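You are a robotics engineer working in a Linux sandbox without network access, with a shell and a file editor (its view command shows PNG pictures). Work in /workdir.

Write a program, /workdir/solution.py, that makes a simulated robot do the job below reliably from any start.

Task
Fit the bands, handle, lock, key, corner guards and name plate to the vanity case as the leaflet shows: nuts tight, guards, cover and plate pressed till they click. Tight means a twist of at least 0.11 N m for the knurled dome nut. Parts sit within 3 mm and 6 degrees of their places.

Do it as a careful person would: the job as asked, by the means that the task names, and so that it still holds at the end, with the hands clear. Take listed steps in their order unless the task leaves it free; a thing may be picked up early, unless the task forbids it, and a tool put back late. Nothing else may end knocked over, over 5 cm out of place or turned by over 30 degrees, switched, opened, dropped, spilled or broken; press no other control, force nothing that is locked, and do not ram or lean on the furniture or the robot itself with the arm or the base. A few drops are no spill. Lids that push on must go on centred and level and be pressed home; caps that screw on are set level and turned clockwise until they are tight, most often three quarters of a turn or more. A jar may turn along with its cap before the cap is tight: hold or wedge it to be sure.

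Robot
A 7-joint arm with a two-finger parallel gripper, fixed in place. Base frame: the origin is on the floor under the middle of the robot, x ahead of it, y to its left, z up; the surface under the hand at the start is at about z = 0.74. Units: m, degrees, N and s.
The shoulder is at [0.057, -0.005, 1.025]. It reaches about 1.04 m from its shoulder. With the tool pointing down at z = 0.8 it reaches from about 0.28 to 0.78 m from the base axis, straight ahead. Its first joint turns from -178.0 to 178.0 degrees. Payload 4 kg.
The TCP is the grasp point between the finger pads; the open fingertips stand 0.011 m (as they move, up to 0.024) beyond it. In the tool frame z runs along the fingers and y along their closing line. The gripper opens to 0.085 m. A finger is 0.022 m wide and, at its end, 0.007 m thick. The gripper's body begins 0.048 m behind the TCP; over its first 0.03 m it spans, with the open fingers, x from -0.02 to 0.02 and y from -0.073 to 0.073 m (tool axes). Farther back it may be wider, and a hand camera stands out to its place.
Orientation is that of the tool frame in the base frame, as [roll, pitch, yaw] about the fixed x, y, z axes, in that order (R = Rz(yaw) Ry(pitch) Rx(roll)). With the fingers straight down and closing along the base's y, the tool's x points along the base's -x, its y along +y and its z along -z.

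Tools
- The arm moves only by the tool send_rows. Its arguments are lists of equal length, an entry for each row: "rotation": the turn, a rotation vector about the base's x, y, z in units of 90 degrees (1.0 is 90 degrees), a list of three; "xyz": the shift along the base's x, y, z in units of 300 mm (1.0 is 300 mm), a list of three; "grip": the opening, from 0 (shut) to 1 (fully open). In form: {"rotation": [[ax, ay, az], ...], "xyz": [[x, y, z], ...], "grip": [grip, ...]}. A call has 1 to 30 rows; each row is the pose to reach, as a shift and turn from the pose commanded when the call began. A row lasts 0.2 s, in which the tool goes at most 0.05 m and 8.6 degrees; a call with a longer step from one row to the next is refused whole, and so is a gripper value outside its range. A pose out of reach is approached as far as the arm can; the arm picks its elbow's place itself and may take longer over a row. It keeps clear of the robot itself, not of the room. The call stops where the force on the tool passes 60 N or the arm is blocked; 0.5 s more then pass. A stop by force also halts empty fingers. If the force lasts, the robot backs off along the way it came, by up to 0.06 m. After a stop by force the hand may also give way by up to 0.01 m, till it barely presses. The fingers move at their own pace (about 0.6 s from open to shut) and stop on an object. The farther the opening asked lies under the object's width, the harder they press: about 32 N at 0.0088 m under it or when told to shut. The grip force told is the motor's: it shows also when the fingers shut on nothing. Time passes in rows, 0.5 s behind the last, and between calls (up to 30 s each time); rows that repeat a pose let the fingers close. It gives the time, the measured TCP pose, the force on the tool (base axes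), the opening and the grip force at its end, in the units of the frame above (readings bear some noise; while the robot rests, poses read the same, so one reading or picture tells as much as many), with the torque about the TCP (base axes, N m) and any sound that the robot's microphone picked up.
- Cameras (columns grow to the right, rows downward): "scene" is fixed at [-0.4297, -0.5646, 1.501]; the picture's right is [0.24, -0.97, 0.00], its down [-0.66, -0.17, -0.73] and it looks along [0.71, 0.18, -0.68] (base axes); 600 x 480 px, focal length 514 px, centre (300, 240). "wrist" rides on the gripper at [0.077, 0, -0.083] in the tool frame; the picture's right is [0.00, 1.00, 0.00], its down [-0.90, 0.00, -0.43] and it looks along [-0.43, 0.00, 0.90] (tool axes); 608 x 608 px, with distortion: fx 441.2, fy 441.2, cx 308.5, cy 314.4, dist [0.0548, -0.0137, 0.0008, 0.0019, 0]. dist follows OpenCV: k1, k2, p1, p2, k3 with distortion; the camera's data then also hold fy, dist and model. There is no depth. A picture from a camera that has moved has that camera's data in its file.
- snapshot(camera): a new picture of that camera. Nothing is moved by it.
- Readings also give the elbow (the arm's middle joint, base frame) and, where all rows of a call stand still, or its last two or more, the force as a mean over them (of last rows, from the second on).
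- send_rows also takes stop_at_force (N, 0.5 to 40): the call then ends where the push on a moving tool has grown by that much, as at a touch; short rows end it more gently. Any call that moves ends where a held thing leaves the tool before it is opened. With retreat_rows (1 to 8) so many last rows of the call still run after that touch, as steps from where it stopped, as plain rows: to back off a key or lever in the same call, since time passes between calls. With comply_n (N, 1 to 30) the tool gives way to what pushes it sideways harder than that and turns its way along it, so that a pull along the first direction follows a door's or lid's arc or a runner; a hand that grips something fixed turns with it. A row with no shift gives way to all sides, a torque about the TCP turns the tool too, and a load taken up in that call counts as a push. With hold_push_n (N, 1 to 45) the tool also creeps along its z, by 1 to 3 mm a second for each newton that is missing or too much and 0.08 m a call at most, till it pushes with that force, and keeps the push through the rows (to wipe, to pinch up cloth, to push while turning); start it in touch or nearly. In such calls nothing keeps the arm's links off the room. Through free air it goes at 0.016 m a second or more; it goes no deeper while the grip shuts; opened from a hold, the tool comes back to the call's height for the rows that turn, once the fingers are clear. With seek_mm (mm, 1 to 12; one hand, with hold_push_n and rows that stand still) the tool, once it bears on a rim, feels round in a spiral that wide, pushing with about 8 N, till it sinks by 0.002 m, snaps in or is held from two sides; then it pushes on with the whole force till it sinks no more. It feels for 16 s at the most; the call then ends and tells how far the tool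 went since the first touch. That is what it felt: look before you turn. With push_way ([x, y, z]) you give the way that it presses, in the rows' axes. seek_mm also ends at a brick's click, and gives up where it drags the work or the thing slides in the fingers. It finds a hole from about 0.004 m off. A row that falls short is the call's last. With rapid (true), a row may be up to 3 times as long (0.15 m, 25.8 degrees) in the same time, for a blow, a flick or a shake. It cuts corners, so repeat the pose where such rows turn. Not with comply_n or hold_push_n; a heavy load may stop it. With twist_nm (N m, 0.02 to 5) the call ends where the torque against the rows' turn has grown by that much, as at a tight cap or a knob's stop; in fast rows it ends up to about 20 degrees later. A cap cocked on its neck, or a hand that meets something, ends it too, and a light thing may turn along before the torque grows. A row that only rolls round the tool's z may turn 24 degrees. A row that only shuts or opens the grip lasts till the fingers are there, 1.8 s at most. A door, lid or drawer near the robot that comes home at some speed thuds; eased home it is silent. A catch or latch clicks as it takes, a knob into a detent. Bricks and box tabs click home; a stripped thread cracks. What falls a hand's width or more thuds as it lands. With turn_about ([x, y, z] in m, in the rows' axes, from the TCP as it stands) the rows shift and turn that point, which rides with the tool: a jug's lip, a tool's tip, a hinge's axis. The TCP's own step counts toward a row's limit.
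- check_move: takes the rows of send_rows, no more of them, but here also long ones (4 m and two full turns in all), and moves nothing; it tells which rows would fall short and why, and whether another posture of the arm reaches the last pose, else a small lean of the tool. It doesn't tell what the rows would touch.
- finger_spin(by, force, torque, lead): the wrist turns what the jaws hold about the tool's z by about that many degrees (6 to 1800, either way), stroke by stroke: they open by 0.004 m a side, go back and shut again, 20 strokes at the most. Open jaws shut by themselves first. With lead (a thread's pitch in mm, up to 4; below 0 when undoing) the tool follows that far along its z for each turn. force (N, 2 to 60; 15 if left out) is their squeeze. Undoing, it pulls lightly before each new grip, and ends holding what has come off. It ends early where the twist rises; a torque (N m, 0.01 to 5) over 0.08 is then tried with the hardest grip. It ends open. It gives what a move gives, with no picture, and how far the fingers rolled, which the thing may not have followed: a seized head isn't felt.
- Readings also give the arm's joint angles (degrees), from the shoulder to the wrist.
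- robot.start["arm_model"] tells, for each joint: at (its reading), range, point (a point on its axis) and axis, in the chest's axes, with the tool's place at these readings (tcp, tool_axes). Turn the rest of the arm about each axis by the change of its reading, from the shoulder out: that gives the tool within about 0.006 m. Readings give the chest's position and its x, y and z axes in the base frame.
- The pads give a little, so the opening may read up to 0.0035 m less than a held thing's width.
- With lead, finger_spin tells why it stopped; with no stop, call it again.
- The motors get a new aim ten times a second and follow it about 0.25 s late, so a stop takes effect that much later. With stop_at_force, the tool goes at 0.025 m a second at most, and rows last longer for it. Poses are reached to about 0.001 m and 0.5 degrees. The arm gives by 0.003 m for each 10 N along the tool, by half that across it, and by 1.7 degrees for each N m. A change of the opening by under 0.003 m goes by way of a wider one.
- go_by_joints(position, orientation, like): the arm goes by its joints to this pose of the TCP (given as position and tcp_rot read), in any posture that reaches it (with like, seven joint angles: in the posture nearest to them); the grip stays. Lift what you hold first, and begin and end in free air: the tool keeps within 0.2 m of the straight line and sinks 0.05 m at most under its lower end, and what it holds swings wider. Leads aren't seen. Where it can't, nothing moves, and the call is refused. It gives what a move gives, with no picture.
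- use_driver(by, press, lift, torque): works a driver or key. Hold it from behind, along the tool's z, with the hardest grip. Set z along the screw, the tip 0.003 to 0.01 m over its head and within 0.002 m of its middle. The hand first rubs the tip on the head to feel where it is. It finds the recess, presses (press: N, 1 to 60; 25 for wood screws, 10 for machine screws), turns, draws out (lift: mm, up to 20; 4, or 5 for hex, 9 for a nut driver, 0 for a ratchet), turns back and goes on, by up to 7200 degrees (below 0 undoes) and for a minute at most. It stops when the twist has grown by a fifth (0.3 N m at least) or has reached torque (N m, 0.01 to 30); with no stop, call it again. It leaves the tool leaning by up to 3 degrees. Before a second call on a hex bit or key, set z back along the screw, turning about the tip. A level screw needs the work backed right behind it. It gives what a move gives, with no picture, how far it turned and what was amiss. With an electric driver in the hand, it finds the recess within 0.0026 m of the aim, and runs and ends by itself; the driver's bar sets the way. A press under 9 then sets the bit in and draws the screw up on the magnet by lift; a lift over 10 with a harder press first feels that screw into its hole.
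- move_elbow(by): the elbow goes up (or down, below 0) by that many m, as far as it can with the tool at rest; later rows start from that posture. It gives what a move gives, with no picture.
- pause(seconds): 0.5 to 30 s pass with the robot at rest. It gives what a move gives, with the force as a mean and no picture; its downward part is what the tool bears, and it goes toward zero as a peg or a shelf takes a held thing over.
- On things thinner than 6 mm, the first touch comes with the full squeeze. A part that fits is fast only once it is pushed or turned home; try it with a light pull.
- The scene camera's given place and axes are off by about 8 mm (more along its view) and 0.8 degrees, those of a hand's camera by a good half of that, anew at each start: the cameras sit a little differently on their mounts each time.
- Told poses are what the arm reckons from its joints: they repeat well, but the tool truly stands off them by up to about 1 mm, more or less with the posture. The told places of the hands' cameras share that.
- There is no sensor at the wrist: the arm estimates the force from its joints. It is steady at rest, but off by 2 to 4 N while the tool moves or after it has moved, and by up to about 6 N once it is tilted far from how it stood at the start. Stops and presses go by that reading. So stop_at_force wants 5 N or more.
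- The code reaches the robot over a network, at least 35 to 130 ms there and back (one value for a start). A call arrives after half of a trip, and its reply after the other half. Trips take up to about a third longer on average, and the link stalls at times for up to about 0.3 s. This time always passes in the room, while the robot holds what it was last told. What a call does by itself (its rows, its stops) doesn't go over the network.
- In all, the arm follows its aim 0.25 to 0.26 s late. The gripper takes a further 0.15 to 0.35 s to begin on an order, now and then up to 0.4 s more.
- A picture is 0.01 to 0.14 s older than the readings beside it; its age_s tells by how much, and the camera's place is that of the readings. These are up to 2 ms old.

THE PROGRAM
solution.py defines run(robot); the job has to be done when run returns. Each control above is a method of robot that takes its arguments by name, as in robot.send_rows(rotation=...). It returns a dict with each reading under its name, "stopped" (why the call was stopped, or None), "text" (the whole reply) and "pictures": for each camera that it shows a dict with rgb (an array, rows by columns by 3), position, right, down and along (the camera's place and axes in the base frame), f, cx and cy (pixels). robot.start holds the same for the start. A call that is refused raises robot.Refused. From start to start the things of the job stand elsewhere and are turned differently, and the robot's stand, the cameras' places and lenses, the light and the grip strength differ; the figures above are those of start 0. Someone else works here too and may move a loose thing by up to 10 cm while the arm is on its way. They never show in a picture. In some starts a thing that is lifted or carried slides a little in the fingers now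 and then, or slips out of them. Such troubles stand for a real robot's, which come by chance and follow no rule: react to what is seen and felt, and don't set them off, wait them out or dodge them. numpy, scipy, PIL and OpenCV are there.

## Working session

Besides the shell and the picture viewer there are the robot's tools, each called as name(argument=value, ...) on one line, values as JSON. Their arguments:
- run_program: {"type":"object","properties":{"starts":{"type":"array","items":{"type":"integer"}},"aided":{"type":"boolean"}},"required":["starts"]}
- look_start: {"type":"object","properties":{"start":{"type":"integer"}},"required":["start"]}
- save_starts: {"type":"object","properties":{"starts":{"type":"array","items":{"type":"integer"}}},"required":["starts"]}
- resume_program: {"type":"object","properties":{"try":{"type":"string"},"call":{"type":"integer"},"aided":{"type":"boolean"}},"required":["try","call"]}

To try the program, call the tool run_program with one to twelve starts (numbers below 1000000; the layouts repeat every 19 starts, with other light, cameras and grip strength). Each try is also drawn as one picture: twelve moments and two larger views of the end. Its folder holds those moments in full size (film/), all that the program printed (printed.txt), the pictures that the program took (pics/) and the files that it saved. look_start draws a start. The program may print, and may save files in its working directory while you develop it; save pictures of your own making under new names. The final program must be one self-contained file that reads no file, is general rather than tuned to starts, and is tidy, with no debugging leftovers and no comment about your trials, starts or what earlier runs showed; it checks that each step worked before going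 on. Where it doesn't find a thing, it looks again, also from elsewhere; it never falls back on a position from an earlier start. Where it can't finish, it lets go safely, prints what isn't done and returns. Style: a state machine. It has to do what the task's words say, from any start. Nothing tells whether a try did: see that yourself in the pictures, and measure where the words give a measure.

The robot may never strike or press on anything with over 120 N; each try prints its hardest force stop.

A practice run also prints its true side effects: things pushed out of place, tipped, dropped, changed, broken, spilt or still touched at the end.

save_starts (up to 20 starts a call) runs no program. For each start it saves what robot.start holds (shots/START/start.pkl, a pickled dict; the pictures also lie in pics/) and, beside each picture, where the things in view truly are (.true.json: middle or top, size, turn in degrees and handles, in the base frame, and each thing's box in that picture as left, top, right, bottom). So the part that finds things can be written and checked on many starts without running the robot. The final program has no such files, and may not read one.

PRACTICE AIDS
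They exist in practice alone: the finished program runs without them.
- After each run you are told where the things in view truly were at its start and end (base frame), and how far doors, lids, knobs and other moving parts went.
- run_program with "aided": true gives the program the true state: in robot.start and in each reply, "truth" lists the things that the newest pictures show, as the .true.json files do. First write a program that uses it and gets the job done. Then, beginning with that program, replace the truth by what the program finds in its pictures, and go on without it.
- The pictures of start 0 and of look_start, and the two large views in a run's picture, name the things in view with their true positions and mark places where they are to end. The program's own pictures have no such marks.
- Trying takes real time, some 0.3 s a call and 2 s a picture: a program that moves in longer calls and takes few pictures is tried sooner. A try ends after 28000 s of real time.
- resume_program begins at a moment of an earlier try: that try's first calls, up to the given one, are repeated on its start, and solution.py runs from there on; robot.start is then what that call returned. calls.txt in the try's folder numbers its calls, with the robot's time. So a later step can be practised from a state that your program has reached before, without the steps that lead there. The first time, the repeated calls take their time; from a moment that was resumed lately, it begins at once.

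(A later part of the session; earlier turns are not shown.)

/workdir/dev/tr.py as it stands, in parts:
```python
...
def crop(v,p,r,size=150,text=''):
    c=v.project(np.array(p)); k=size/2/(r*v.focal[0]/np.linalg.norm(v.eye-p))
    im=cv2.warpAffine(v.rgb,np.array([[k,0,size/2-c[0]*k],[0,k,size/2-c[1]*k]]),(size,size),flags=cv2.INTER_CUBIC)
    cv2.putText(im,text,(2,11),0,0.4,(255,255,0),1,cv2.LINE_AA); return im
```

run_program(starts=[25,26,27,30,33,34,35,38,40,41,47,50])

```text
start 25: the program ran to its end; ended at 2088 s after 994 calls; force stops 0; side effects: none; picture: runs/028_start25/film.png
truly, at the start (base frame, m): red vanity case middle [0.36, -0.284, 0.794], turned -91.0 degrees; tan leather band middle [0.631, 0.012, 0.76], turned -135.0 degrees; tan leather band middle [0.589, -0.03, 0.76], turned -135.0 degrees; tan leather handle middle [0.524, -0.092, 0.782], turned -45.0 degrees; brass handle bridge middle [0.537, -0.48, 0.746], turned 150.0 degrees; brass handle bridge middle [0.791, -0.018, 0.746], turned 161.0 degrees; steel lock barrel middle [0.26, -0.474, 0.759], turned -99.0 degrees; small case key middle [0.105, -0.586, 0.767], turned -135.0 degrees; steel handle saddle middle [0.689, -0.123, 0.762], turned -135.0 degrees; steel handle saddle middle [0.728, -0.084, 0.762], turned -135.0 degrees; brass corner guard middle [0.475, -0.451, 0.749], turned 176.0 degrees; brass corner guard middle [0.05, -0.588, 0.758], turned 29.0 degrees; knurled dome nut middle [0.433, -0.62, 0.748], turned -32.0 degrees; knurled dome nut middle [0.121, -0.317, 0.748], turned -44.0 degrees; knurled dome nut middle [0.046, -0.719, 0.748], turned -128.0 degrees; knurled dome nut middle [0.373, -0.801, 0.748], turned 101.0 degrees
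truly, at the end (base frame, m): red vanity case middle [0.358, -0.281, 0.794], turned -91.0 degrees; tan leather band middle [0.36, -0.211, 0.827], turned -91.0 degrees; tan leather band middle [0.357, -0.351, 0.827], turned -91.0 degrees; tan leather handle middle [0.358, -0.28, 0.856], turned -91.0 degrees; brass handle bridge middle [0.36, -0.211, 0.843], turned 89.0 degrees; brass handle bridge middle [0.357, -0.351, 0.843], turned 89.0 degrees; steel lock barrel middle [0.302, -0.28, 0.835], turned -91.0 degrees; small case key middle [0.303, -0.28, 0.853], turned -91.0 degrees; steel handle saddle middle [0.357, -0.351, 0.833], turned -92.0 degrees; steel handle saddle middle [0.359, -0.211, 0.833], turned -91.0 degrees; brass corner guard middle [0.283, -0.417, 0.823], turned 178.0 degrees; brass corner guard middle [0.288, -0.142, 0.823], turned 89.0 degrees; knurled dome nut middle [0.331, -0.211, 0.849], turned -172.0 degrees; knurled dome nut middle [0.385, -0.352, 0.849], turned 172.0 degrees; knurled dome nut middle [0.387, -0.212, 0.849], turned 122.0 degrees; knurled dome nut middle [0.329, -0.351, 0.849], turned -93.0 degrees

start 26: the program ran to its end; ended at 2075 s after 995 calls; force stops 0; side effects: none; picture: runs/028_start26/film.png
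truly, at the start (base frame, m): red vanity case middle [0.487, -0.486, 0.794], turned -135.0 degrees; tan leather band middle [0.628, -0.03, 0.76], turned -125.0 degrees; tan leather band middle [0.594, -0.079, 0.76], turned -125.0 degrees; tan leather handle middle [0.617, -0.291, 0.77], turned 140.0 degrees; brass handle bridge middle [0.462, -0.159, 0.762], turned -145.0 degrees; brass handle bridge middle [0.725, -0.22, 0.759], turned 66.0 degrees; steel lock barrel middle [0.136, -0.686, 0.759], turned 99.0 degrees; small case key middle [0.105, -0.657, 0.767], turned -135.0 degrees; steel handle saddle middle [0.708, -0.153, 0.762], turned -125.0 degrees; steel handle saddle middle [0.739, -0.108, 0.762], turned -125.0 degrees; brass corner guard middle [0.331, -0.356, 0.749], turned -44.0 degrees; brass corner guard middle [0.07, -0.761, 0.749], turned 6.0 degrees; knurled dome nut middle [0.224, -0.343, 0.748], turned 90.0 degrees; knurled dome nut middle [0.058, -0.581, 0.757], turned 149.0 degrees; knurled dome nut middle [-0.086, -0.627, 0.748], turned 156.0 degrees; knurled dome nut middle [0.008, -0.51, 0.748], turned 178.0 degrees
truly, at the end (base frame, m): red vanity case middle [0.487, -0.484, 0.794], turned -135.0 degrees; tan leather band middle [0.536, -0.434, 0.827], turned -135.0 degrees; tan leather band middle [0.437, -0.533, 0.827], turned -135.0 degrees; tan leather handle middle [0.487, -0.484, 0.856], turned -135.0 degrees; brass handle bridge middle [0.537, -0.435, 0.843], turned 44.0 degrees; brass handle bridge middle [0.438, -0.534, 0.843], turned -135.0 degrees; steel lock barrel middle [0.447, -0.444, 0.835], turned -135.0 degrees; small case key middle [0.448, -0.445, 0.853], turned 45.0 degrees; steel handle saddle middle [0.438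, -0.534, 0.833], turned -135.0 degrees; steel handle saddle middle [0.537, -0.435, 0.833], turned -135.0 degrees; brass corner guard middle [0.533, -0.336, 0.823], turned 45.0 degrees; brass corner guard middle [0.44, -0.633, 0.823], turned -134.0 degrees; knurled dome nut middle [0.517, -0.415, 0.849], turned 11.0 degrees; knurled dome nut middle [0.457, -0.553, 0.849], turned 96.0 degrees; knurled dome nut middle [0.417, -0.514, 0.849], turned -72.0 degrees; knurled dome nut middle [0.556, -0.455, 0.849], turned 11.0 degrees

start 27: the program ran to its end; ended at 2167 s after 991 calls; force stops 0; side effects: none; picture: runs/028_start27/film.png
truly, at the start (base frame, m): red vanity case middle [0.381, -0.451, 0.794], turned -135.0 degrees; tan leather band middle [0.548, 0.01, 0.76], turned -138.0 degrees; tan leather band middle [0.503, -0.03, 0.76], turned -138.0 degrees; tan leather handle middle [0.204, -0.217, 0.764], turned -138.0 degrees; brass handle bridge middle [0.321, -0.219, 0.746], turned -66.0 degrees; brass handle bridge middle [0.39, 0.01, 0.753], turned -15.0 degrees; steel lock barrel middle [0.019, -0.54, 0.759], turned 91.0 degrees; small case key middle [-0.001, -0.621, 0.767], turned -135.0 degrees; steel handle saddle middle [0.597, -0.128, 0.762], turned -138.0 degrees; steel handle saddle middle [0.638, -0.092, 0.762], turned -138.0 degrees; brass corner guard middle [0.268, -0.358, 0.749], turned -141.0 degrees; brass corner guard middle [0.165, -0.472, 0.749], turned -9.0 degrees; knurled dome nut middle [0.252, -0.68, 0.748], turned -180.0 degrees; knurled dome nut middle [0.115, -0.4, 0.748], turned 42.0 degrees; knurled dome nut middle [0.284, -0.625, 0.748], turned -153.0 degrees; knurled dome nut middle [-0.111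, -0.609, 0.748], turned 137.0 degrees
truly, at the end (base frame, m): red vanity case middle [0.381, -0.448, 0.794], turned -135.0 degrees; tan leather band middle [0.43, -0.398, 0.827], turned -135.0 degrees; tan leather band middle [0.331, -0.497, 0.827], turned -135.0 degrees; tan leather handle middle [0.38, -0.447, 0.856], turned 45.0 degrees; brass handle bridge middle [0.431, -0.399, 0.843], turned 44.0 degrees; brass handle bridge middle [0.332, -0.498, 0.843], turned 45.0 degrees; steel lock barrel middle [0.341, -0.409, 0.835], turned -135.0 degrees; small case key middle [0.342, -0.41, 0.853], turned 45.0 degrees; steel handle saddle middle [0.331, -0.498, 0.833], turned -135.0 degrees; steel handle saddle middle [0.43, -0.399, 0.833], turned -135.0 degrees; brass corner guard middle [0.232, -0.494, 0.823], turned 135.0 degrees; brass corner guard middle [0.427, -0.3, 0.823], turned 45.0 degrees; knurled dome nut middle [0.312, -0.478, 0.849], turned 4.0 degrees; knurled dome nut middle [0.41, -0.379, 0.849], turned 56.0 degrees; knurled dome nut middle [0.45, -0.418, 0.849], turned 150.0 degrees; knurled dome nut middle [0.351, -0.517, 0.849], turned 102.0 degrees

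start 30: the program ran to its end; ended at 2082 s after 1001 calls; force stops 0; side effects: none; picture: runs/028_start30/film.png
truly, at the start (base frame, m): red vanity case middle [0.416, -0.416, 0.794], turned -135.0 degrees; tan leather band middle [0.559, 0.003, 0.76], turned -134.0 degrees; tan leather band middle [0.517, -0.041, 0.76], turned -134.0 degrees; tan leather handle middle [0.515, -0.162, 0.782], turned 134.0 degrees; brass handle bridge middle [0.692, -0.003, 0.746], turned 150.0 degrees; brass handle bridge middle [0.361, -0.116, 0.753], turned 20.0 degrees; steel lock barrel middle [0.284, -0.725, 0.75], turned 155.0 degrees; small case key middle [0.033, -0.586, 0.767], turned -135.0 degrees; steel handle saddle middle [0.618, -0.132, 0.762], turned -134.0 degrees; steel handle saddle middle [0.656, -0.092, 0.762], turned -134.0 degrees; brass corner guard middle [0.29, -0.239, 0.749], turned 138.0 degrees; brass corner guard middle [0.101, -0.465, 0.758], turned 50.0 degrees; knurled dome nut middle [0.234, -0.333, 0.748], turned -74.0 degrees; knurled dome nut middle [0.307, -0.347, 0.748], turned -108.0 degrees; knurled dome nut middle [0.192, -0.39, 0.748], turned 167.0 degrees; knurled dome nut middle [0.315, -0.636, 0.748], turned 147.0 degrees
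truly, at the end (base frame, m): red vanity case middle [0.417, -0.413, 0.794], turned -135.0 degrees; tan leather band middle [0.367, -0.461, 0.827], turned -135.0 degrees; tan leather band middle [0.466, -0.362, 0.827], turned -135.0 degrees; tan leather handle middle [0.416, -0.413, 0.856], turned -135.0 degrees; brass handle bridge middle [0.466, -0.364, 0.843], turned -135.0 degrees; brass handle bridge middle [0.367, -0.462, 0.843], turned -134.0 degrees; steel lock barrel middle [0.377, -0.374, 0.835], turned -135.0 degrees; small case key middle [0.377, -0.374, 0.853], turned -134.0 degrees; steel handle saddle middle [0.368, -0.462, 0.833], turned -135.0 degrees; steel handle saddle middle [0.467, -0.363, 0.833], turned -135.0 degrees; brass corner guard middle [0.462, -0.264, 0.823], turned 45.0 degrees; brass corner guard middle [0.268, -0.46, 0.823], turned 135.0 degrees; knurled dome nut middle [0.387, -0.482, 0.849], turned 159.0 degrees; knurled dome nut middle [0.486, -0.383, 0.849], turned 97.0 degrees; knurled dome nut middle [0.446, -0.343, 0.849], turned 61.0 degrees; knurled dome nut middle [0.347, -0.443, 0.849], turned -38.0 degrees

start 33: the program ran to its end; ended at 1978 s after 911 calls; force stops 0; side effects: none; picture: runs/028_start33/film.png
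truly, at the start (base frame, m): red vanity case middle [0.522, -0.38, 0.794], turned -135.0 degrees; tan leather band middle [0.688, 0.021, 0.76], turned -136.0 degrees; tan leather band middle [0.645, -0.021, 0.76], turned -136.0 degrees; tan leather handle middle [0.411, -0.182, 0.764], turned 123.0 degrees; brass handle bridge middle [0.859, -0.037, 0.746], turned -108.0 degrees; brass handle bridge middle [0.774, -0.245, 0.751], turned 28.0 degrees; steel lock barrel middle [0.346, -0.261, 0.75], turned -139.0 degrees; small case key middle [0.14, -0.551, 0.767], turned -135.0 degrees; steel handle saddle middle [0.743, -0.115, 0.762], turned -136.0 degrees; steel handle saddle middle [0.782, -0.076, 0.762], turned -136.0 degrees; brass corner guard middle [0.416, -0.297, 0.749], turned 134.0 degrees; brass corner guard middle [-0.022, -0.482, 0.749], turned 166.0 degrees; knurled dome nut middle [0.139, -0.467, 0.757], turned -154.0 degrees; knurled dome nut middle [0.071, -0.598, 0.748], turned -174.0 degrees; knurled dome nut middle [0.085, -0.367, 0.748], turned 47.0 degrees; knurled dome nut middle [0.272, -0.234, 0.748], turned 162.0 degrees
truly, at the end (base frame, m): red vanity case middle [0.521, -0.38, 0.794], turned -135.0 degrees; tan leather band middle [0.57, -0.33, 0.827], turned -135.0 degrees; tan leather band middle [0.472, -0.428, 0.827], turned -135.0 degrees; tan leather handle middle [0.52, -0.379, 0.856], turned -135.0 degrees; brass handle bridge middle [0.572, -0.33, 0.843], turned 45.0 degrees; brass handle bridge middle [0.472, -0.429, 0.843], turned -135.0 degrees; steel lock barrel middle [0.482, -0.34, 0.835], turned 45.0 degrees; small case key middle [0.482, -0.341, 0.853], turned -135.0 degrees; steel handle saddle middle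 [0.571, -0.33, 0.833], turned -135.0 degrees; steel handle saddle middle [0.471, -0.429, 0.833], turned -135.0 degrees; brass corner guard middle [0.568, -0.231, 0.823], turned 44.0 degrees; brass corner guard middle [0.475, -0.528, 0.823], turned -136.0 degrees; knurled dome nut middle [0.492, -0.449, 0.849], turned 31.0 degrees; knurled dome nut middle [0.452, -0.409, 0.849], turned 28.0 degrees; knurled dome nut middle [0.551, -0.31, 0.849], turned -65.0 degrees; knurled dome nut middle [0.591, -0.35, 0.849], turned -2.0 degrees

start 34: the program ran to its end; ended at 1883 s after 869 calls; force stops 0; side effects: none; picture: runs/028_start34/film.png
truly, at the start (base frame, m): red vanity case middle [0.487, -0.416, 0.794], turned -135.0 degrees; tan leather band middle [0.608, 0.008, 0.76], turned -135.0 degrees; tan leather band middle [0.565, -0.034, 0.76], turned -135.0 degrees; tan leather handle middle [0.372, -0.152, 0.769], turned -131.0 degrees; brass handle bridge middle [0.644, -0.288, 0.752], turned -3.0 degrees; brass handle bridge middle [0.723, 0.047, 0.746], turned 168.0 degrees; steel lock barrel middle [-0.035, -0.683, 0.75], turned 133.0 degrees; small case key middle [0.101, -0.566, 0.767], turned -134.0 degrees; steel handle saddle middle [0.665, -0.127, 0.762], turned -135.0 degrees; steel handle saddle middle [0.704, -0.088, 0.762], turned -135.0 degrees; brass corner guard middle [0.346, -0.648, 0.749], turned -36.0 degrees; brass corner guard middle [0.29, -0.247, 0.749], turned -155.0 degrees; knurled dome nut middle [-0.015, -0.575, 0.748], turned -142.0 degrees; knurled dome nut middle [0.398, -0.587, 0.748], turned 151.0 degrees; knurled dome nut middle [0.095, -0.701, 0.748], turned 141.0 degrees; knurled dome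 nut middle [0.164, -0.349, 0.757], turned -16.0 degrees
truly, at the end (base frame, m): red vanity case middle [0.487, -0.412, 0.794], turned -135.0 degrees; tan leather band middle [0.535, -0.363, 0.827], turned -135.0 degrees; tan leather band middle [0.437, -0.461, 0.827], turned -134.0 degrees; tan leather handle middle [0.487, -0.413, 0.856], turned 45.0 degrees; brass handle bridge middle [0.438, -0.462, 0.843], turned 46.0 degrees; brass handle bridge middle [0.537, -0.364, 0.843], turned -136.0 degrees; steel lock barrel middle [0.447, -0.373, 0.835], turned -134.0 degrees; small case key middle [0.447, -0.374, 0.853], turned -134.0 degrees; steel handle saddle middle [0.438, -0.462, 0.833], turned -134.0 degrees; steel handle saddle middle [0.536, -0.363, 0.833], turned -135.0 degrees; brass corner guard middle [0.532, -0.264, 0.823], turned 47.0 degrees; brass corner guard middle [0.635, -0.366, 0.823], turned -45.0 degrees; knurled dome nut middle [0.418, -0.443, 0.849], turned 60.0 degrees; knurled dome nut middle [0.516, -0.343, 0.849], turned 130.0 degrees; knurled dome nut middle [0.458, -0.482, 0.849], turned -30.0 degrees; knurled dome nut middle [0.556, -0.382, 0.849], turned 135.0 degrees

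start 35: the program ran to its end; ended at 1790 s after 829 calls; force stops 0; side effects: none; picture: runs/028_start35/film.png
truly, at the start (base frame, m): red vanity case middle [0.451, -0.38, 0.794], turned -135.0 degrees; tan leather band middle [0.584, 0.065, 0.76], turned -131.0 degrees; tan leather band middle [0.545, 0.019, 0.76], turned -131.0 degrees; tan leather handle middle [0.723, -0.106, 0.77], turned 60.0 degrees; brass handle bridge middle [0.641, -0.285, 0.746], turned -128.0 degrees; brass handle bridge middle [0.302, -0.279, 0.746], turned 36.0 degrees; steel lock barrel middle [0.236, -0.378, 0.75], turned 150.0 degrees; small case key middle [0.07, -0.551, 0.767], turned -135.0 degrees; steel handle saddle middle [0.651, -0.066, 0.762], turned -131.0 degrees; steel handle saddle middle [0.687, -0.024, 0.762], turned -131.0 degrees; brass corner guard middle [0.014, -0.578, 0.754], turned -106.0 degrees; brass corner guard middle [0.104, -0.569, 0.758], turned -117.0 degrees; knurled dome nut middle [0.0, -0.417, 0.757], turned 117.0 degrees; knurled dome nut middle [0.206, -0.627, 0.757], turned 6.0 degrees; knurled dome nut middle [0.217, -0.435, 0.757], turned 99.0 degrees; knurled dome nut middle [0.28, -0.634, 0.748], turned 68.0 degrees
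truly, at the end (base frame, m): red vanity case middle [0.451, -0.378, 0.794], turned -135.0 degrees; tan leather band middle [0.402, -0.427, 0.827], turned -135.0 degrees; tan leather band middle [0.501, -0.329, 0.827], turned -135.0 degrees; tan leather handle middle [0.452, -0.378, 0.856], turned -136.0 degrees; brass handle bridge middle [0.402, -0.428, 0.843], turned 44.0 degrees; brass handle bridge middle [0.501, -0.33, 0.843], turned -135.0 degrees; steel lock barrel middle [0.411, -0.339, 0.835], turned -135.0 degrees; small case key middle [0.412, -0.339, 0.853], turned 45.0 degrees; steel handle saddle middle [0.502, -0.329, 0.833], turned -135.0 degrees; steel handle saddle middle [0.401, -0.427, 0.833], turned -135.0 degrees; brass corner guard middle [0.404, -0.527, 0.823], turned -136.0 degrees; brass corner guard middle [0.599, -0.333, 0.823], turned -44.0 degrees; knurled dome nut middle [0.421, -0.448, 0.849], turned 34.0 degrees; knurled dome nut middle [0.381, -0.408, 0.849], turned -161.0 degrees; knurled dome nut middle [0.52, -0.349, 0.849], turned -79.0 degrees; knurled dome nut middle [0.481, -0.309, 0.849], turned -83.0 degrees

start 38: the program ran to its end; ended at 2017 s after 931 calls; force stops 0; side effects: none; picture: runs/028_start38/film.png
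truly, at the start (base frame, m): red vanity case middle [0.362, -0.481, 0.794], turned 133.0 degrees; tan leather band middle [0.578, -0.041, 0.76], turned -134.0 degrees; tan leather band middle [0.536, -0.084, 0.76], turned -134.0 degrees; tan leather handle middle [0.523, -0.237, 0.776], turned -94.0 degrees; brass handle bridge middle [0.408, -0.174, 0.755], turned 136.0 degrees; brass handle bridge middle [0.541, -0.404, 0.746], turned -10.0 degrees; steel lock barrel middle [0.184, -0.348, 0.75], turned 37.0 degrees; small case key middle [0.035, -0.657, 0.767], turned -135.0 degrees; steel handle saddle middle [0.638, -0.175, 0.762], turned -134.0 degrees; steel handle saddle middle [0.676, -0.135, 0.762], turned -134.0 degrees; brass corner guard middle [0.062, -0.728, 0.758], turned 48.0 degrees; brass corner guard middle [0.045, -0.56, 0.758], turned -107.0 degrees; knurled dome nut middle [0.225, -0.315, 0.748], turned -155.0 degrees; knurled dome nut middle [0.335, -0.631, 0.748], turned -154.0 degrees; knurled dome nut middle [0.268, -0.81, 0.748], turned -62.0 degrees; knurled dome nut middle [0.219, -0.504, 0.748], turned 176.0 degrees
truly, at the end (base frame, m): red vanity case middle [0.361, -0.479, 0.794], turned 133.0 degrees; tan leather band middle [0.314, -0.429, 0.827], turned -47.0 degrees; tan leather band middle [0.41, -0.531, 0.827], turned -47.0 degrees; tan leather handle middle [0.361, -0.48, 0.856], turned -48.0 degrees; brass handle bridge middle [0.314, -0.428, 0.843], turned 133.0 degrees; brass handle bridge middle [0.408, -0.531, 0.843], turned -48.0 degrees; steel lock barrel middle [0.403, -0.442, 0.835], turned 133.0 degrees; small case key middle [0.403, -0.441, 0.853], turned -47.0 degrees; steel handle saddle middle [0.408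, -0.532, 0.833], turned -48.0 degrees; steel handle saddle middle [0.314, -0.429, 0.833], turned -47.0 degrees; brass corner guard middle [0.215, -0.428, 0.823], turned 133.0 degrees; brass corner guard middle [0.401, -0.63, 0.823], turned -137.0 degrees; knurled dome nut middle [0.334, -0.409, 0.849], turned -8.0 degrees; knurled dome nut middle [0.293, -0.447, 0.849], turned 63.0 degrees; knurled dome nut middle [0.388, -0.55, 0.849], turned 66.0 degrees; knurled dome nut middle [0.429, -0.512, 0.849], turned 41.0 degrees

start 40: the program ran to its end; ended at 1895 s after 881 calls; force stops 0; side effects: none; picture: runs/028_start40/film.png
truly, at the start (base frame, m): red vanity case middle [0.522, -0.38, 0.794], turned -135.0 degrees; tan leather band middle [0.655, 0.084, 0.76], turned -131.0 degrees; tan leather band middle [0.616, 0.039, 0.76], turned -131.0 degrees; tan leather handle middle [0.47, -0.098, 0.77], turned 35.0 degrees; brass handle bridge middle [0.728, -0.195, 0.746], turned 121.0 degrees; brass handle bridge middle [0.491, -0.206, 0.746], turned 170.0 degrees; steel lock barrel middle [0.274, -0.23, 0.75], turned 76.0 degrees; small case key middle [0.124, -0.521, 0.767], turned -133.0 degrees; steel handle saddle middle [0.722, -0.046, 0.762], turned -131.0 degrees; steel handle saddle middle [0.758, -0.004, 0.762], turned -131.0 degrees; brass corner guard middle [0.267, -0.54, 0.758], turned -57.0 degrees; brass corner guard middle [0.167, -0.66, 0.749], turned 96.0 degrees; knurled dome nut middle [0.169, -0.536, 0.757], turned -146.0 degrees; knurled dome nut middle [0.081, -0.516, 0.757], turned 6.0 degrees; knurled dome nut middle [0.195, -0.443, 0.757], turned -97.0 degrees; knurled dome nut middle [0.147, -0.471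, 0.757], turned -15.0 degrees
truly, at the end (base frame, m): red vanity case middle [0.521, -0.379, 0.794], turned -135.0 degrees; tan leather band middle [0.569, -0.329, 0.827], turned -135.0 degrees; tan leather band middle [0.472, -0.428, 0.827], turned -135.0 degrees; tan leather handle middle [0.521, -0.379, 0.856], turned -135.0 degrees; brass handle bridge middle [0.472, -0.429, 0.843], turned -135.0 degrees; brass handle bridge middle [0.571, -0.33, 0.843], turned -135.0 degrees; steel lock barrel middle [0.481, -0.34, 0.835], turned -134.0 degrees; small case key middle [0.481, -0.339, 0.853], turned 46.0 degrees; steel handle saddle middle [0.471, -0.429, 0.833], turned -135.0 degrees; steel handle saddle middle [0.571, -0.33, 0.833], turned -135.0 degrees; brass corner guard middle [0.476, -0.528, 0.823], turned -134.0 degrees; brass corner guard middle [0.669, -0.333, 0.823], turned -45.0 degrees; knurled dome nut middle [0.55, -0.31, 0.849], turned 40.0 degrees; knurled dome nut middle [0.492, -0.449, 0.849], turned 171.0 degrees; knurled dome nut middle [0.59, -0.349, 0.849], turned 68.0 degrees; knurled dome nut middle [0.452, -0.409, 0.849], turned 160.0 degrees

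start 41: the program ran to its end; ended at 2086 s after 937 calls; force stops 0; side effects: none; picture: runs/028_start41/film.png
truly, at the start (base frame, m): red vanity case middle [0.524, 0.002, 0.794], turned 10.0 degrees; tan leather band middle [0.387, 0.405, 0.76], turned -91.0 degrees; tan leather band middle [0.386, 0.345, 0.76], turned -91.0 degrees; tan leather handle middle [0.645, 0.259, 0.764], turned 77.0 degrees; brass handle bridge middle [0.458, 0.199, 0.76], turned -101.0 degrees; brass handle bridge middle [0.258, 0.199, 0.746], turned -175.0 degrees; steel lock barrel middle [0.382, -0.33, 0.759], turned -98.0 degrees; small case key middle [0.439, -0.34, 0.767], turned -90.0 degrees; steel handle saddle middle [0.522, 0.348, 0.762], turned -91.0 degrees; steel handle saddle middle [0.523, 0.403, 0.762], turned -91.0 degrees; brass corner guard middle [0.287, -0.231, 0.753], turned 128.0 degrees; brass corner guard middle [0.283, -0.026, 0.749], turned 144.0 degrees; knurled dome nut middle [0.325, -0.433, 0.748], turned -6.0 degrees; knurled dome nut middle [0.705, -0.191, 0.748], turned -74.0 degrees; knurled dome nut middle [0.527, -0.368, 0.757], turned 28.0 degrees; knurled dome nut middle [0.642, -0.163, 0.748], turned 146.0 degrees
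truly, at the end (base frame, m): red vanity case middle [0.523, 0.0, 0.794], turned 10.0 degrees; tan leather band middle [0.591, 0.012, 0.827], turned -170.0 degrees; tan leather band middle [0.454, -0.012, 0.827], turned -170.0 degrees; tan leather handle middle [0.523, -0.001, 0.856], turned 10.0 degrees; brass handle bridge middle [0.592, 0.012, 0.843], turned -172.0 degrees; brass handle bridge middle [0.454, -0.011, 0.843], turned -170.0 degrees; steel lock barrel middle [0.532, -0.056, 0.835], turned 10.0 degrees; small case key middle [0.532, -0.055, 0.853], turned 10.0 degrees; steel handle saddle middle [0.591, 0.011, 0.833], turned -170.0 degrees; steel handle saddle middle [0.455, -0.013, 0.833], turned -170.0 degrees; brass corner guard middle [0.375, 0.048, 0.823], turned 100.0 degrees; brass corner guard middle [0.4, -0.095, 0.823], turned -170.0 degrees; knurled dome nut middle [0.597, -0.016, 0.849], turned -178.0 degrees; knurled dome nut middle [0.449, 0.015, 0.849], turned 32.0 degrees; knurled dome nut middle [0.587, 0.039, 0.849], turned 95.0 degrees; knurled dome nut middle [0.459, -0.04, 0.849], turned -46.0 degrees

start 47: the program ran to its end; ended at 2301 s after 1018 calls; force stops 0; side effects: none; picture: runs/028_start47/film.png
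truly, at the start (base frame, m): red vanity case middle [0.458, 0.171, 0.794], turned 20.0 degrees; tan leather band middle [0.38, 0.62, 0.76], turned -89.0 degrees; tan leather band middle [0.381, 0.56, 0.76], turned -89.0 degrees; tan leather handle middle [0.626, 0.528, 0.764], turned -95.0 degrees; brass handle bridge middle [0.429, 0.339, 0.746], turned -102.0 degrees; brass handle bridge middle [0.598, 0.382, 0.746], turned 147.0 degrees; steel lock barrel middle [0.673, 0.241, 0.75], turned 96.0 degrees; small case key middle [0.425, -0.201, 0.767], turned -94.0 degrees; steel handle saddle middle [0.517, 0.567, 0.762], turned -89.0 degrees; steel handle saddle middle [0.516, 0.622, 0.762], turned -89.0 degrees; brass corner guard middle [0.374, -0.272, 0.75], turned 17.0 degrees; brass corner guard middle [0.547, -0.305, 0.756], turned -62.0 degrees; knurled dome nut middle [0.72, 0.027, 0.748], turned 167.0 degrees; knurled dome nut middle [0.322, -0.233, 0.757], turned -17.0 degrees; knurled dome nut middle [0.451, -0.278, 0.749], turned 128.0 degrees; knurled dome nut middle [0.439, -0.327, 0.748], turned 141.0 degrees
truly, at the end (base frame, m): red vanity case middle [0.457, 0.17, 0.794], turned 20.0 degrees; tan leather band middle [0.392, 0.146, 0.827], turned -160.0 degrees; tan leather band middle [0.522, 0.194, 0.827], turned -160.0 degrees; tan leather handle middle [0.456, 0.17, 0.856], turned -160.0 degrees; brass handle bridge middle [0.391, 0.145, 0.843], turned -161.0 degrees; brass handle bridge middle [0.522, 0.193, 0.843], turned 20.0 degrees; steel lock barrel middle [0.476, 0.116, 0.835], turned 20.0 degrees; small case key middle [0.476, 0.116, 0.853], turned -160.0 degrees; steel handle saddle middle [0.391, 0.147, 0.833], turned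 -160.0 degrees; steel handle saddle middle [0.522, 0.194, 0.833], turned -160.0 degrees; brass corner guard middle [0.561, 0.285, 0.823], turned 20.0 degrees; brass corner guard middle [0.303, 0.191, 0.823], turned 109.0 degrees; knurled dome nut middle [0.532, 0.167, 0.849], turned 141.0 degrees; knurled dome nut middle [0.513, 0.22, 0.849], turned 39.0 degrees; knurled dome nut middle [0.382, 0.172, 0.849], turned 98.0 degrees; knurled dome nut middle [0.401, 0.119, 0.849], turned -50.0 degrees

start 50: the program ran to its end; ended at 1892 s after 877 calls; force stops 0; side effects: none; picture: runs/028_start50/film.png
truly, at the start (base frame, m): red vanity case middle [0.487, -0.416, 0.794], turned -135.0 degrees; tan leather band middle [0.638, 0.005, 0.76], turned -129.0 degrees; tan leather band middle [0.6, -0.041, 0.76], turned -129.0 degrees; tan leather handle middle [0.691, -0.294, 0.774], turned 126.0 degrees; brass handle bridge middle [0.315, -0.285, 0.746], turned -80.0 degrees; brass handle bridge middle [0.441, -0.213, 0.746], turned 148.0 degrees; steel lock barrel middle [0.193, -0.299, 0.75], turned -68.0 degrees; small case key middle [0.105, -0.586, 0.767], turned -135.0 degrees; steel handle saddle middle [0.709, -0.123, 0.762], turned -129.0 degrees; steel handle saddle middle [0.744, -0.08, 0.762], turned -129.0 degrees; brass corner guard middle [0.335, -0.658, 0.749], turned -61.0 degrees; brass corner guard middle [-0.034, -0.493, 0.749], turned 112.0 degrees; knurled dome nut middle [0.51, -0.232, 0.748], turned 7.0 degrees; knurled dome nut middle [0.13, -0.312, 0.748], turned 146.0 degrees; knurled dome nut middle [0.094, -0.338, 0.748], turned 121.0 degrees; knurled dome nut middle [0.04, -0.419, 0.748], turned -133.0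 degrees
truly, at the end (base frame, m): red vanity case middle [0.487, -0.415, 0.794], turned -135.0 degrees; tan leather band middle [0.536, -0.364, 0.827], turned -135.0 degrees; tan leather band middle [0.438, -0.464, 0.827], turned -135.0 degrees; tan leather handle middle [0.488, -0.414, 0.856], turned -135.0 degrees; brass handle bridge middle [0.537, -0.365, 0.843], turned -135.0 degrees; brass handle bridge middle [0.438, -0.464, 0.843], turned -135.0 degrees; steel lock barrel middle [0.448, -0.375, 0.835], turned 46.0 degrees; small case key middle [0.447, -0.375, 0.853], turned 46.0 degrees; steel handle saddle middle [0.438, -0.464, 0.833], turned -135.0 degrees; steel handle saddle middle [0.537, -0.365, 0.833], turned -135.0 degrees; brass corner guard middle [0.636, -0.368, 0.823], turned -45.0 degrees; brass corner guard middle [0.442, -0.563, 0.823], turned -134.0 degrees; knurled dome nut middle [0.557, -0.385, 0.849], turned -139.0 degrees; knurled dome nut middle [0.418, -0.445, 0.849], turned -22.0 degrees; knurled dome nut middle [0.458, -0.484, 0.849], turned -15.0 degrees; knurled dome nut middle [0.517, -0.345, 0.849], turned 119.0 degrees
```

```bash
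cd /workdir && cat dev/sum.sh dev/G.sh; for s in 25 26 27 30 33 34 35 38 40 41 47 50; do echo "== $s: $(grep -c 'Not done\|Giving up' runs/028_start$s/printed.txt)"; grep -hE 'SETBACK|SOUGHT|PUSHED|PRESSED|DRAGGED|CASE ANEW|== CENTRE' runs/028_start$s/printed.txt | cut -c1-140; grep -h 'nut rest' runs/028_start$s/printed.txt | sed 's/.*nut rest//' | awk '{printf "%s ", $1}'; echo; done; ls runs/028_start25 | head -20; ls runs/028_start25/film
```

```text
#!/bin/bash
# sum.sh RUN [pattern]
for d in /workdir/runs/$1_start*; do echo "--- $(basename $d) $(tail -1 $d/log.txt)"; grep -E "${2:-SETBACK|SLID|SOUGHT|PUSHED|PRESSED|Trace|Error|thud|crack|REFUSED}" $d/log.txt | sed -e 's/   \. .*heard=/heard=/' | cut -c1-${3:-130}; done
#!/bin/bash
# G.sh run/start a b pattern [width]
awk -v a=$2 -v b=$3 '$1>=a && $1<=b' /workdir/runs/${1/\//_start}/log.txt | grep -E "$4" | sed -E 's/^([0-9]+) [0-9]+s /\1 /; s/\.000//g' | cut -c1-${5:-140}
== 25: 0

== 26: 0

== 27: 0

== 30: 0

== 33: 0

== 34: 0

== 35: 0

== 38: 0

== 40: 0

== 41: 0

== 47: 0

== 50: 0

calls.pkl
calls.txt
film
film.png
log.txt
pics
printed.txt
shots.pkl
solution.py
states.pkl
00_0s.png
01_54s.png
02_119s.png
03_216s.png
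04_334s.png
05_513s.png
06_711s.png
07_988s.png
08_1228s.png
09_1522s.png
10_1784s.png
11_2088s.png
```

```bash
cd /workdir && dev/sum.sh 028 'SETBACK|SOUGHT|PUSHED|PRESSED|Trace|Error|thud|crack|REFUSED|DRAGGED|CASE ANEW|== CENTRE' 120; for s in 25 26 27 30 33 34 35 38 40 41 47 50; do echo -n "$s: "; grep -h 'nut rest' runs/028_start$s/log.txt | sed 's/.*nut rest//' | awk '{printf "%s ", $1}'; echo " clicks $(grep -c 'click' runs/028_start$s/log.txt)"; done; cat runs/028_start25/printed.txt | head; ./py -c "
from PIL import Image
print(Image.open('runs/028_start25/film.png').size)"
```

```text
--- 028_start25 994 2088s cpu 250.125 mem (248 1993)
399 719s SETBACK PICK nut the nut has been moved
955 2027s SOUGHT lock cover [0.02 -0.59 0.14 | 0.3 0.0 -0.2] 1 stopped in row 4: it sank and bears again, or is held fro
--- 028_start26 995 2074s cpu 244.755 mem (277 2551)
199 383s PUSHED 10 -1.048 1
829 1794s SETBACK INSPECT lock barrel the lock barrel is not where it was
941 1984s SOUGHT lock cover [-0.23 0.71 -1.11 | -0.0 0.1 -0.1] 1 stopped in row 4: it sank and bears again, or is held f
979 2041s == CENTRE ()
--- 028_start27 991 2167s cpu 275.506 mem (284 3178)
298 548s heard=thud
298 548s SETBACK ALIGN bridge the part has slipped out of the fingers
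575 1260s SETBACK PICK nut the fingers have met something
789 1827s heard=thud
790 1828s SETBACK ALIGN lock barrel the part has slipped out of the fingers
891 1988s SETBACK ALIGN key the part has slipped out of the fingers
920 2042s SETBACK SET_ASIDE key the part has slipped out of the fingers
975 2135s == CENTRE ()
--- 028_start30 1001 2082s cpu 262.119 mem (293 2997)
257 465s SOUGHT handle [-2.73 1.59 0.51 | 0.2 0.0 -0.1] 0 
267 479s SETBACK VERIFY handle the handle does not sit in its place
352 617s SETBACK PICK nut the nut has been moved
648 1398s SETBACK INSPECT nut the nut is not where it was
691 1474s SETBACK ALIGN nut the part has slipped out of the fingers
720 1525s SETBACK SET_ASIDE nut the part has slipped out of the fingers
741 1572s SETBACK PICK nut the fingers have met something
943 1992s PUSHED 10 0.142 0
945 1995s PUSHED 18 0.142 0
986 2054s == CENTRE ()
--- 028_start33 909 1978s cpu 229.674 mem (256 1458)
128 269s    REFUSED go_by_joints it found no way there; nothing moved
152 334s    REFUSED go_by_joints it found no way there; nothing moved
871 1915s SOUGHT lock cover [0.27 0.99 -1.89 | 0.3 0.0 0.2] 1 stopped in row 4: it sank and bears again, or is held from
--- 028_start34 869 1883s cpu 206.738 mem (263 1793)
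854 1852s == CENTRE ()
--- 028_start35 829 1790s cpu 212.189 mem (255 2197)
136 259s PUSHED 10 -0.663 1
264 475s SOUGHT handle [-2.25 1.39 -0.78 | 0.2 -0.2 0.0] 0 
737 1646s SOUGHT lock barrel [-1.19 -0.27 2.59 | 0.3 0.3 -0.4] 0 stopped in row 4: it sank and bears again, or is held f
--- 028_start38 931 2017s cpu 223.688 mem (254 2348)
55 131s SOUGHT corner guard [-0.29 0.01 0.80 | 1.1 0.6 -0.1] 1 stopped in row 4: it sank and bears again, or is held fro
219 433s SOUGHT band [-0.72 -2.34 3.63 | 0.1 0.3 -0.2] 0 stopped in row 4: it sank and bears again, or is held from two 
916 1991s == CENTRE ()
--- 028_start40 880 1895s cpu 209.770 mem (255 1268)
299 538s    REFUSED go_by_joints it found no way there; nothing moved
864 1860s == CENTRE ()
--- 028_start41 937 2086s cpu 274.042 mem (288 2799)
221 417s SETBACK ALIGN saddle the part has slipped out of the fingers
645 1452s SETBACK PICK nut the part has slipped out of the fingers
813 1847s SETBACK PICK name plate the part has slipped out of the fingers
865 1947s SETBACK ALIGN lock cover the part has slipped out of the fingers
900 2027s SOUGHT lock cover [0.28 0.44 -0.14 | -0.1 -0.0 0.2] 1 stopped in row 4: it sank and bears again, or is held fr
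--- 028_start47 1016 2301s cpu 386.596 mem (282 3410)
74 157s    REFUSED go_by_joints it found no way there; nothing moved
99 225s SETBACK PICK corner guard the fingers have met something
168 367s heard=thud
168 367s SETBACK ALIGN corner guard the part has slipped out of the fingers
190 458s SETBACK PICK corner guard the fingers have missed the corner guard
210 519s    REFUSED go_by_joints it found no way there; nothing moved
375 829s SOUGHT handle [-0.53 0.96 0.61 | -0.4 -0.2 -0.2] 0 
392 853s SETBACK PICK bridge the bridge has been moved
427 904s SETBACK INSPECT bridge the bridge is not where it was
1001 2277s SOUGHT key [-1.11 -1.91 2.76 | 0.3 -1.7 0.1] 0 stopped in row 4: it sank and bears again, or is held from two
--- 028_start50 877 1892s cpu 213.709 mem (256 1631)
825 1801s SOUGHT lock cover [0.14 -0.51 8.79 | -0.2 -0.0 0.3] 0 
826 1801s SETBACK INSERT lock cover the lock cover does not go in
836 1826s SOUGHT lock cover [-0.15 1.32 -1.45 | 0.5 0.0 0.3] 1 stopped in row 4: it sank and bears again, or is held fro
25: -0.300 -0.300 -0.100 -0.300  clicks 0
26: -0.400 0.100 -0.100 -0.300 -0.100  clicks 0
27: -0.200 -0.300 -0.200 -0.200  clicks 0
30: -0.400 -0.400 -0.000 -0.300  clicks 0
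33: -0.200 -0.400 -0.300 -0.200  clicks 0
34: -0.400 -0.300 -0.400 -0.500  clicks 0
35: -0.100 -0.400 -0.200 -0.200  clicks 0
38: -0.300 -0.200 -0.400 -0.400  clicks 0
40: -0.000 -0.300 -0.600 -0.200  clicks 0
41: -0.200 -0.200 -0.400 -0.300  clicks 0
47: -0.200 -0.400 -0.400 -0.500  clicks 0
50: -0.100 -0.500 -0.500 -0.300  clicks 0
(1280, 1000)
```

View /workdir/runs/028_start47/film.png

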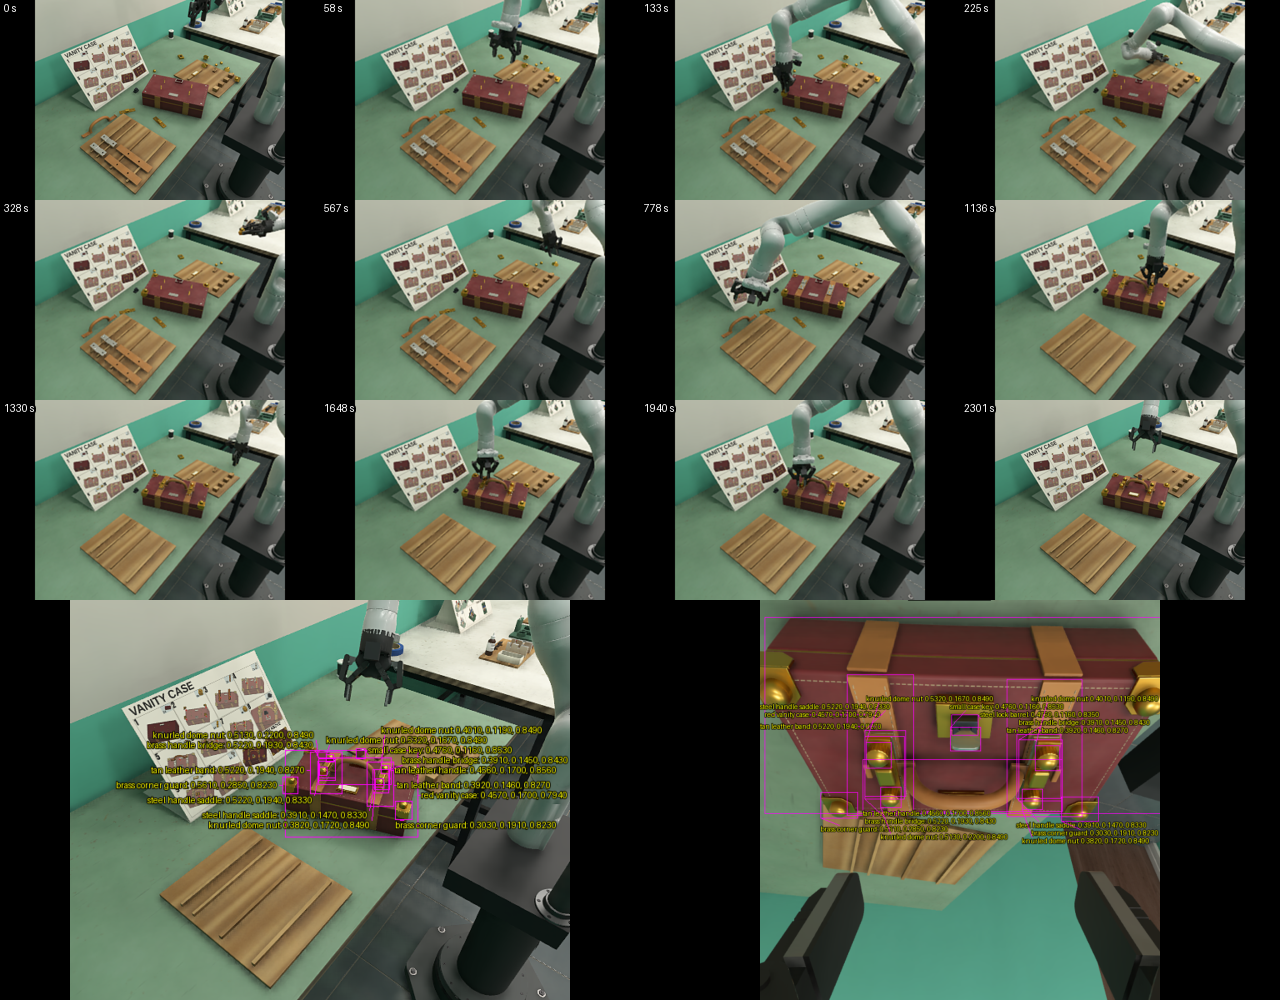

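```bash
cd /workdir && grep -n "mem" dev/hooks.py; for s in 25 26 27 30 33 34 35 38 40 41 47 50; do echo -n "$s: "; grep -oh 'heard=[a-z ,]*' runs/028_start$s/log.txt | sort | uniq -c | tr '\n' ' '; echo; done; dev/G.sh 028/30 935 955 . 170; ls runs/028_start25/pics | tail -4
cat > /tmp/ends.py <<'EOF'
import sys,glob
from PIL import Image, ImageDraw
ds=sorted(glob.glob(f'/workdir/runs/{sys.argv[1]}_start*'))
W=Image.new('RGB',(4*480,(len(ds)+3)//4*400))
for i,d in enumerate(ds):
    f=sorted(glob.glob(d+'/pics/*wrist.png'),key=lambda p:int(p.split('/')[-1].split('_')[0]))[int(sys.argv[2]) if len(sys.argv)>2 else -3]
    im=Image.open(f).crop((0,0,608,506)).resize((480,400),Image.LANCZOS); ImageDraw.Draw(im).text((5,5),d.split('/')[-1],fill='white')
    W.paste(im,(i%4*480,i//4*400))
W.save('/workdir/pics/ends.png')
EOF
cp /tmp/ends.py dev/ends.py; ./py dev/ends.py 028
```

```text
28:def _mem():
37:            if _mem()[1] < 250: dbg("LOW MEMORY", _mem()); raise MemoryError
51:    memo = {}
53:        if id(x) in memo: return memo[id(x)]
55:        if isinstance(x, (list, tuple)): o = memo[id(x)] = type(x)(map(plain, x)); return o
57:            o = memo[id(x)] = {"__c": type(x).__name__}; o.update({k: plain(v) for k, v in vars(x).items()}); return o
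61:    if name == "CHOOSE": dbg("mem", _mem(), _time.strftime("%H:%M:%S"), _time.process_time())
67:    dbg("cpu", _time.process_time() - t, "mem", _mem())
25:       6 heard=snap 
26:       6 heard=snap 
27:       6 heard=snap       2 heard=thud 
30:       1 heard=pop       6 heard=snap 
33:       6 heard=snap 
34:       6 heard=snap 
35:       6 heard=snap 
38:       6 heard=snap 
40:       6 heard=snap 
41:       6 heard=snap 
47:       6 heard=snap       1 heard=thud 
50:       6 heard=snap 
935 held Fit(0.72 992 [376.4 -373.5 890.4 y-134.8 t0.4]) [-0.03 -0.07 -0.01 | -0.2 0.3 0.1] alt 0.969 0.947 0.877
935 case Fit(0.90 942 [416.2 -412.9 824.5 y-134.6 t0.1]) [-0.15 -0.19 0.11 | -0.0 -0.0 0.1]
936    . send_rows 1  w43.3 F [ 0.8 -0.5  0.8] Mz -0.020 z915.2 q -52,21,0,109,-4,31,10 
937    . send_rows 8 {'stop_at_force': 8} w43.3 F [ 1.6 -1.2  2. ] Mz 0.070 z876.6 q -52,25,-1,111,-5,24,11 
938 held Fit(0.63 992 [377.1 -373.7 851.6 y-134.3 t0.2]) [0.02 -0.02 0.01 | -0.0 0.0 -0.1] alt 0.919 0.882 0.826
938 case Fit(0.84 392 [416.2 -412.9 824.8 y-134.6 t0.0]) [0.01 0.00 0.28 | 0.0 0.0 -0.0]
938 == INSERT lock cover
939    . send_rows 1  w43.3 F [ 1.4 -1.8  1.9] Mz 0.240 z874.2 q -52,26,-1,112,-5,24,11 
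940    . send_rows 15 {'stop_at_force': 6} w43.3 F [ 1.1 -2.2  2.3] Mz 0.010 z849.2 q -51,28,0,113,-5,19,11 in row 15: the force on the tool changed by as much as was ask
940 lowered lock cover [0.18 -0.19 -0.64 | 0.2 -0.2 0.2] 0 stopped in row 15: t
941 held Fit(0.73 740 [376.0 -373.4 825.0 y-134.5 t2.4]) [0.38 -0.07 -0.69 | -0.0 -2.5 -0.0] alt 0.887 0.919 0.850
941 seated [0.12 -0.39 0.14 | -2.3 -0.2 0.2]
941 == PRESS lock cover
942    . send_rows 4 {'hold_push_n': 10, 'push_way': [0, 0, -1]} w43.3 F [-0.3  0.8 10.7] Mz -0.020 z849.1 q -51,28,0,113,-5,19,11 
943    . send_rows 1  w43.3 F [ 1.  -1.3  3.5] Mz -0.030 z849.2 q -51,28,0,113,-5,19,11 
943 PUSHED 10 0.142 0
944    . send_rows 4 {'hold_push_n': 18, 'push_way': [0, 0, -1]} w43.3 F [-1.7  2.5 18.3] Mz 0.010 z849.1 q -51,28,0,113,-5,19,11 
945    . send_rows 1  w43.3 F [ 1.1 -0.8  6.7] Mz 0.020 z849.2 q -51,28,0,113,-5,19,11 
945 PUSHED 18 0.142 0
946    . send_rows 1  w47.9 F [ 1.1 -1.9  1.2] Mz 0.030 z849.2 q -51,28,0,113,-5,19,11 
947    . send_rows 3  w47.9 F [ 2.  -0.8 -0.1] Mz 0.120 z879.3 q -51,24,0,114,-4,24,11 
948    . send_rows 1  w29.3 F [ 1.2 -2.2  0.2] Mz 0.190 z879.2 q -52,24,0,113,-5,24,11 
949    . send_rows 9 {'stop_at_force': 6} w29.3 F [ 0.3 -0.5  1.4] Mz 0.130 z864.1 q -52,26,0,113,-5,22,11 in row 7: the force on the tool changed by as much as was aske 
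950    . send_rows 2  w29.3 F [ 1.8 -0.8 -0.9] Mz -0.110 z879.0 q -51,24,0,114,-5,24,11 
950 == VERIFY lock cover
951 case Fit(0.75 284 [416.2 -412.9 824.5 y-134.6 t0.0]) [-0.01 0.02 -0.31 | 0.0 0.0 0.0]
951 fitted lock cover Fit(0.82 593 [376.8 -373.9 825.8 y-134.8 t0.2]) [-0.12 0.51 1.30 | -0.2 0.0 -0.2]
951 == CHOOSE key
951 mem (293 2997) 05:11:10 254.542
951 == INSPECT key
952    . send_rows 14  w29.3 F [3.  1.  0.3] Mz -0.010 z852.5 q -98,41,6,84,-21,53,22 
953    . send_rows 1  w85.1 F [2.4 0.  0.8] Mz -0.120 z851.9 q -98,41,6,84,-21,53,22 
955    . send_rows 8  w85.1 F [ 1.1 -0.4  2. ] Mz 0.170 z859.9 q -84,56,8,52,3,83,41 
990_wrist.json
990_wrist.png
995_wrist.json
995_wrist.png
```

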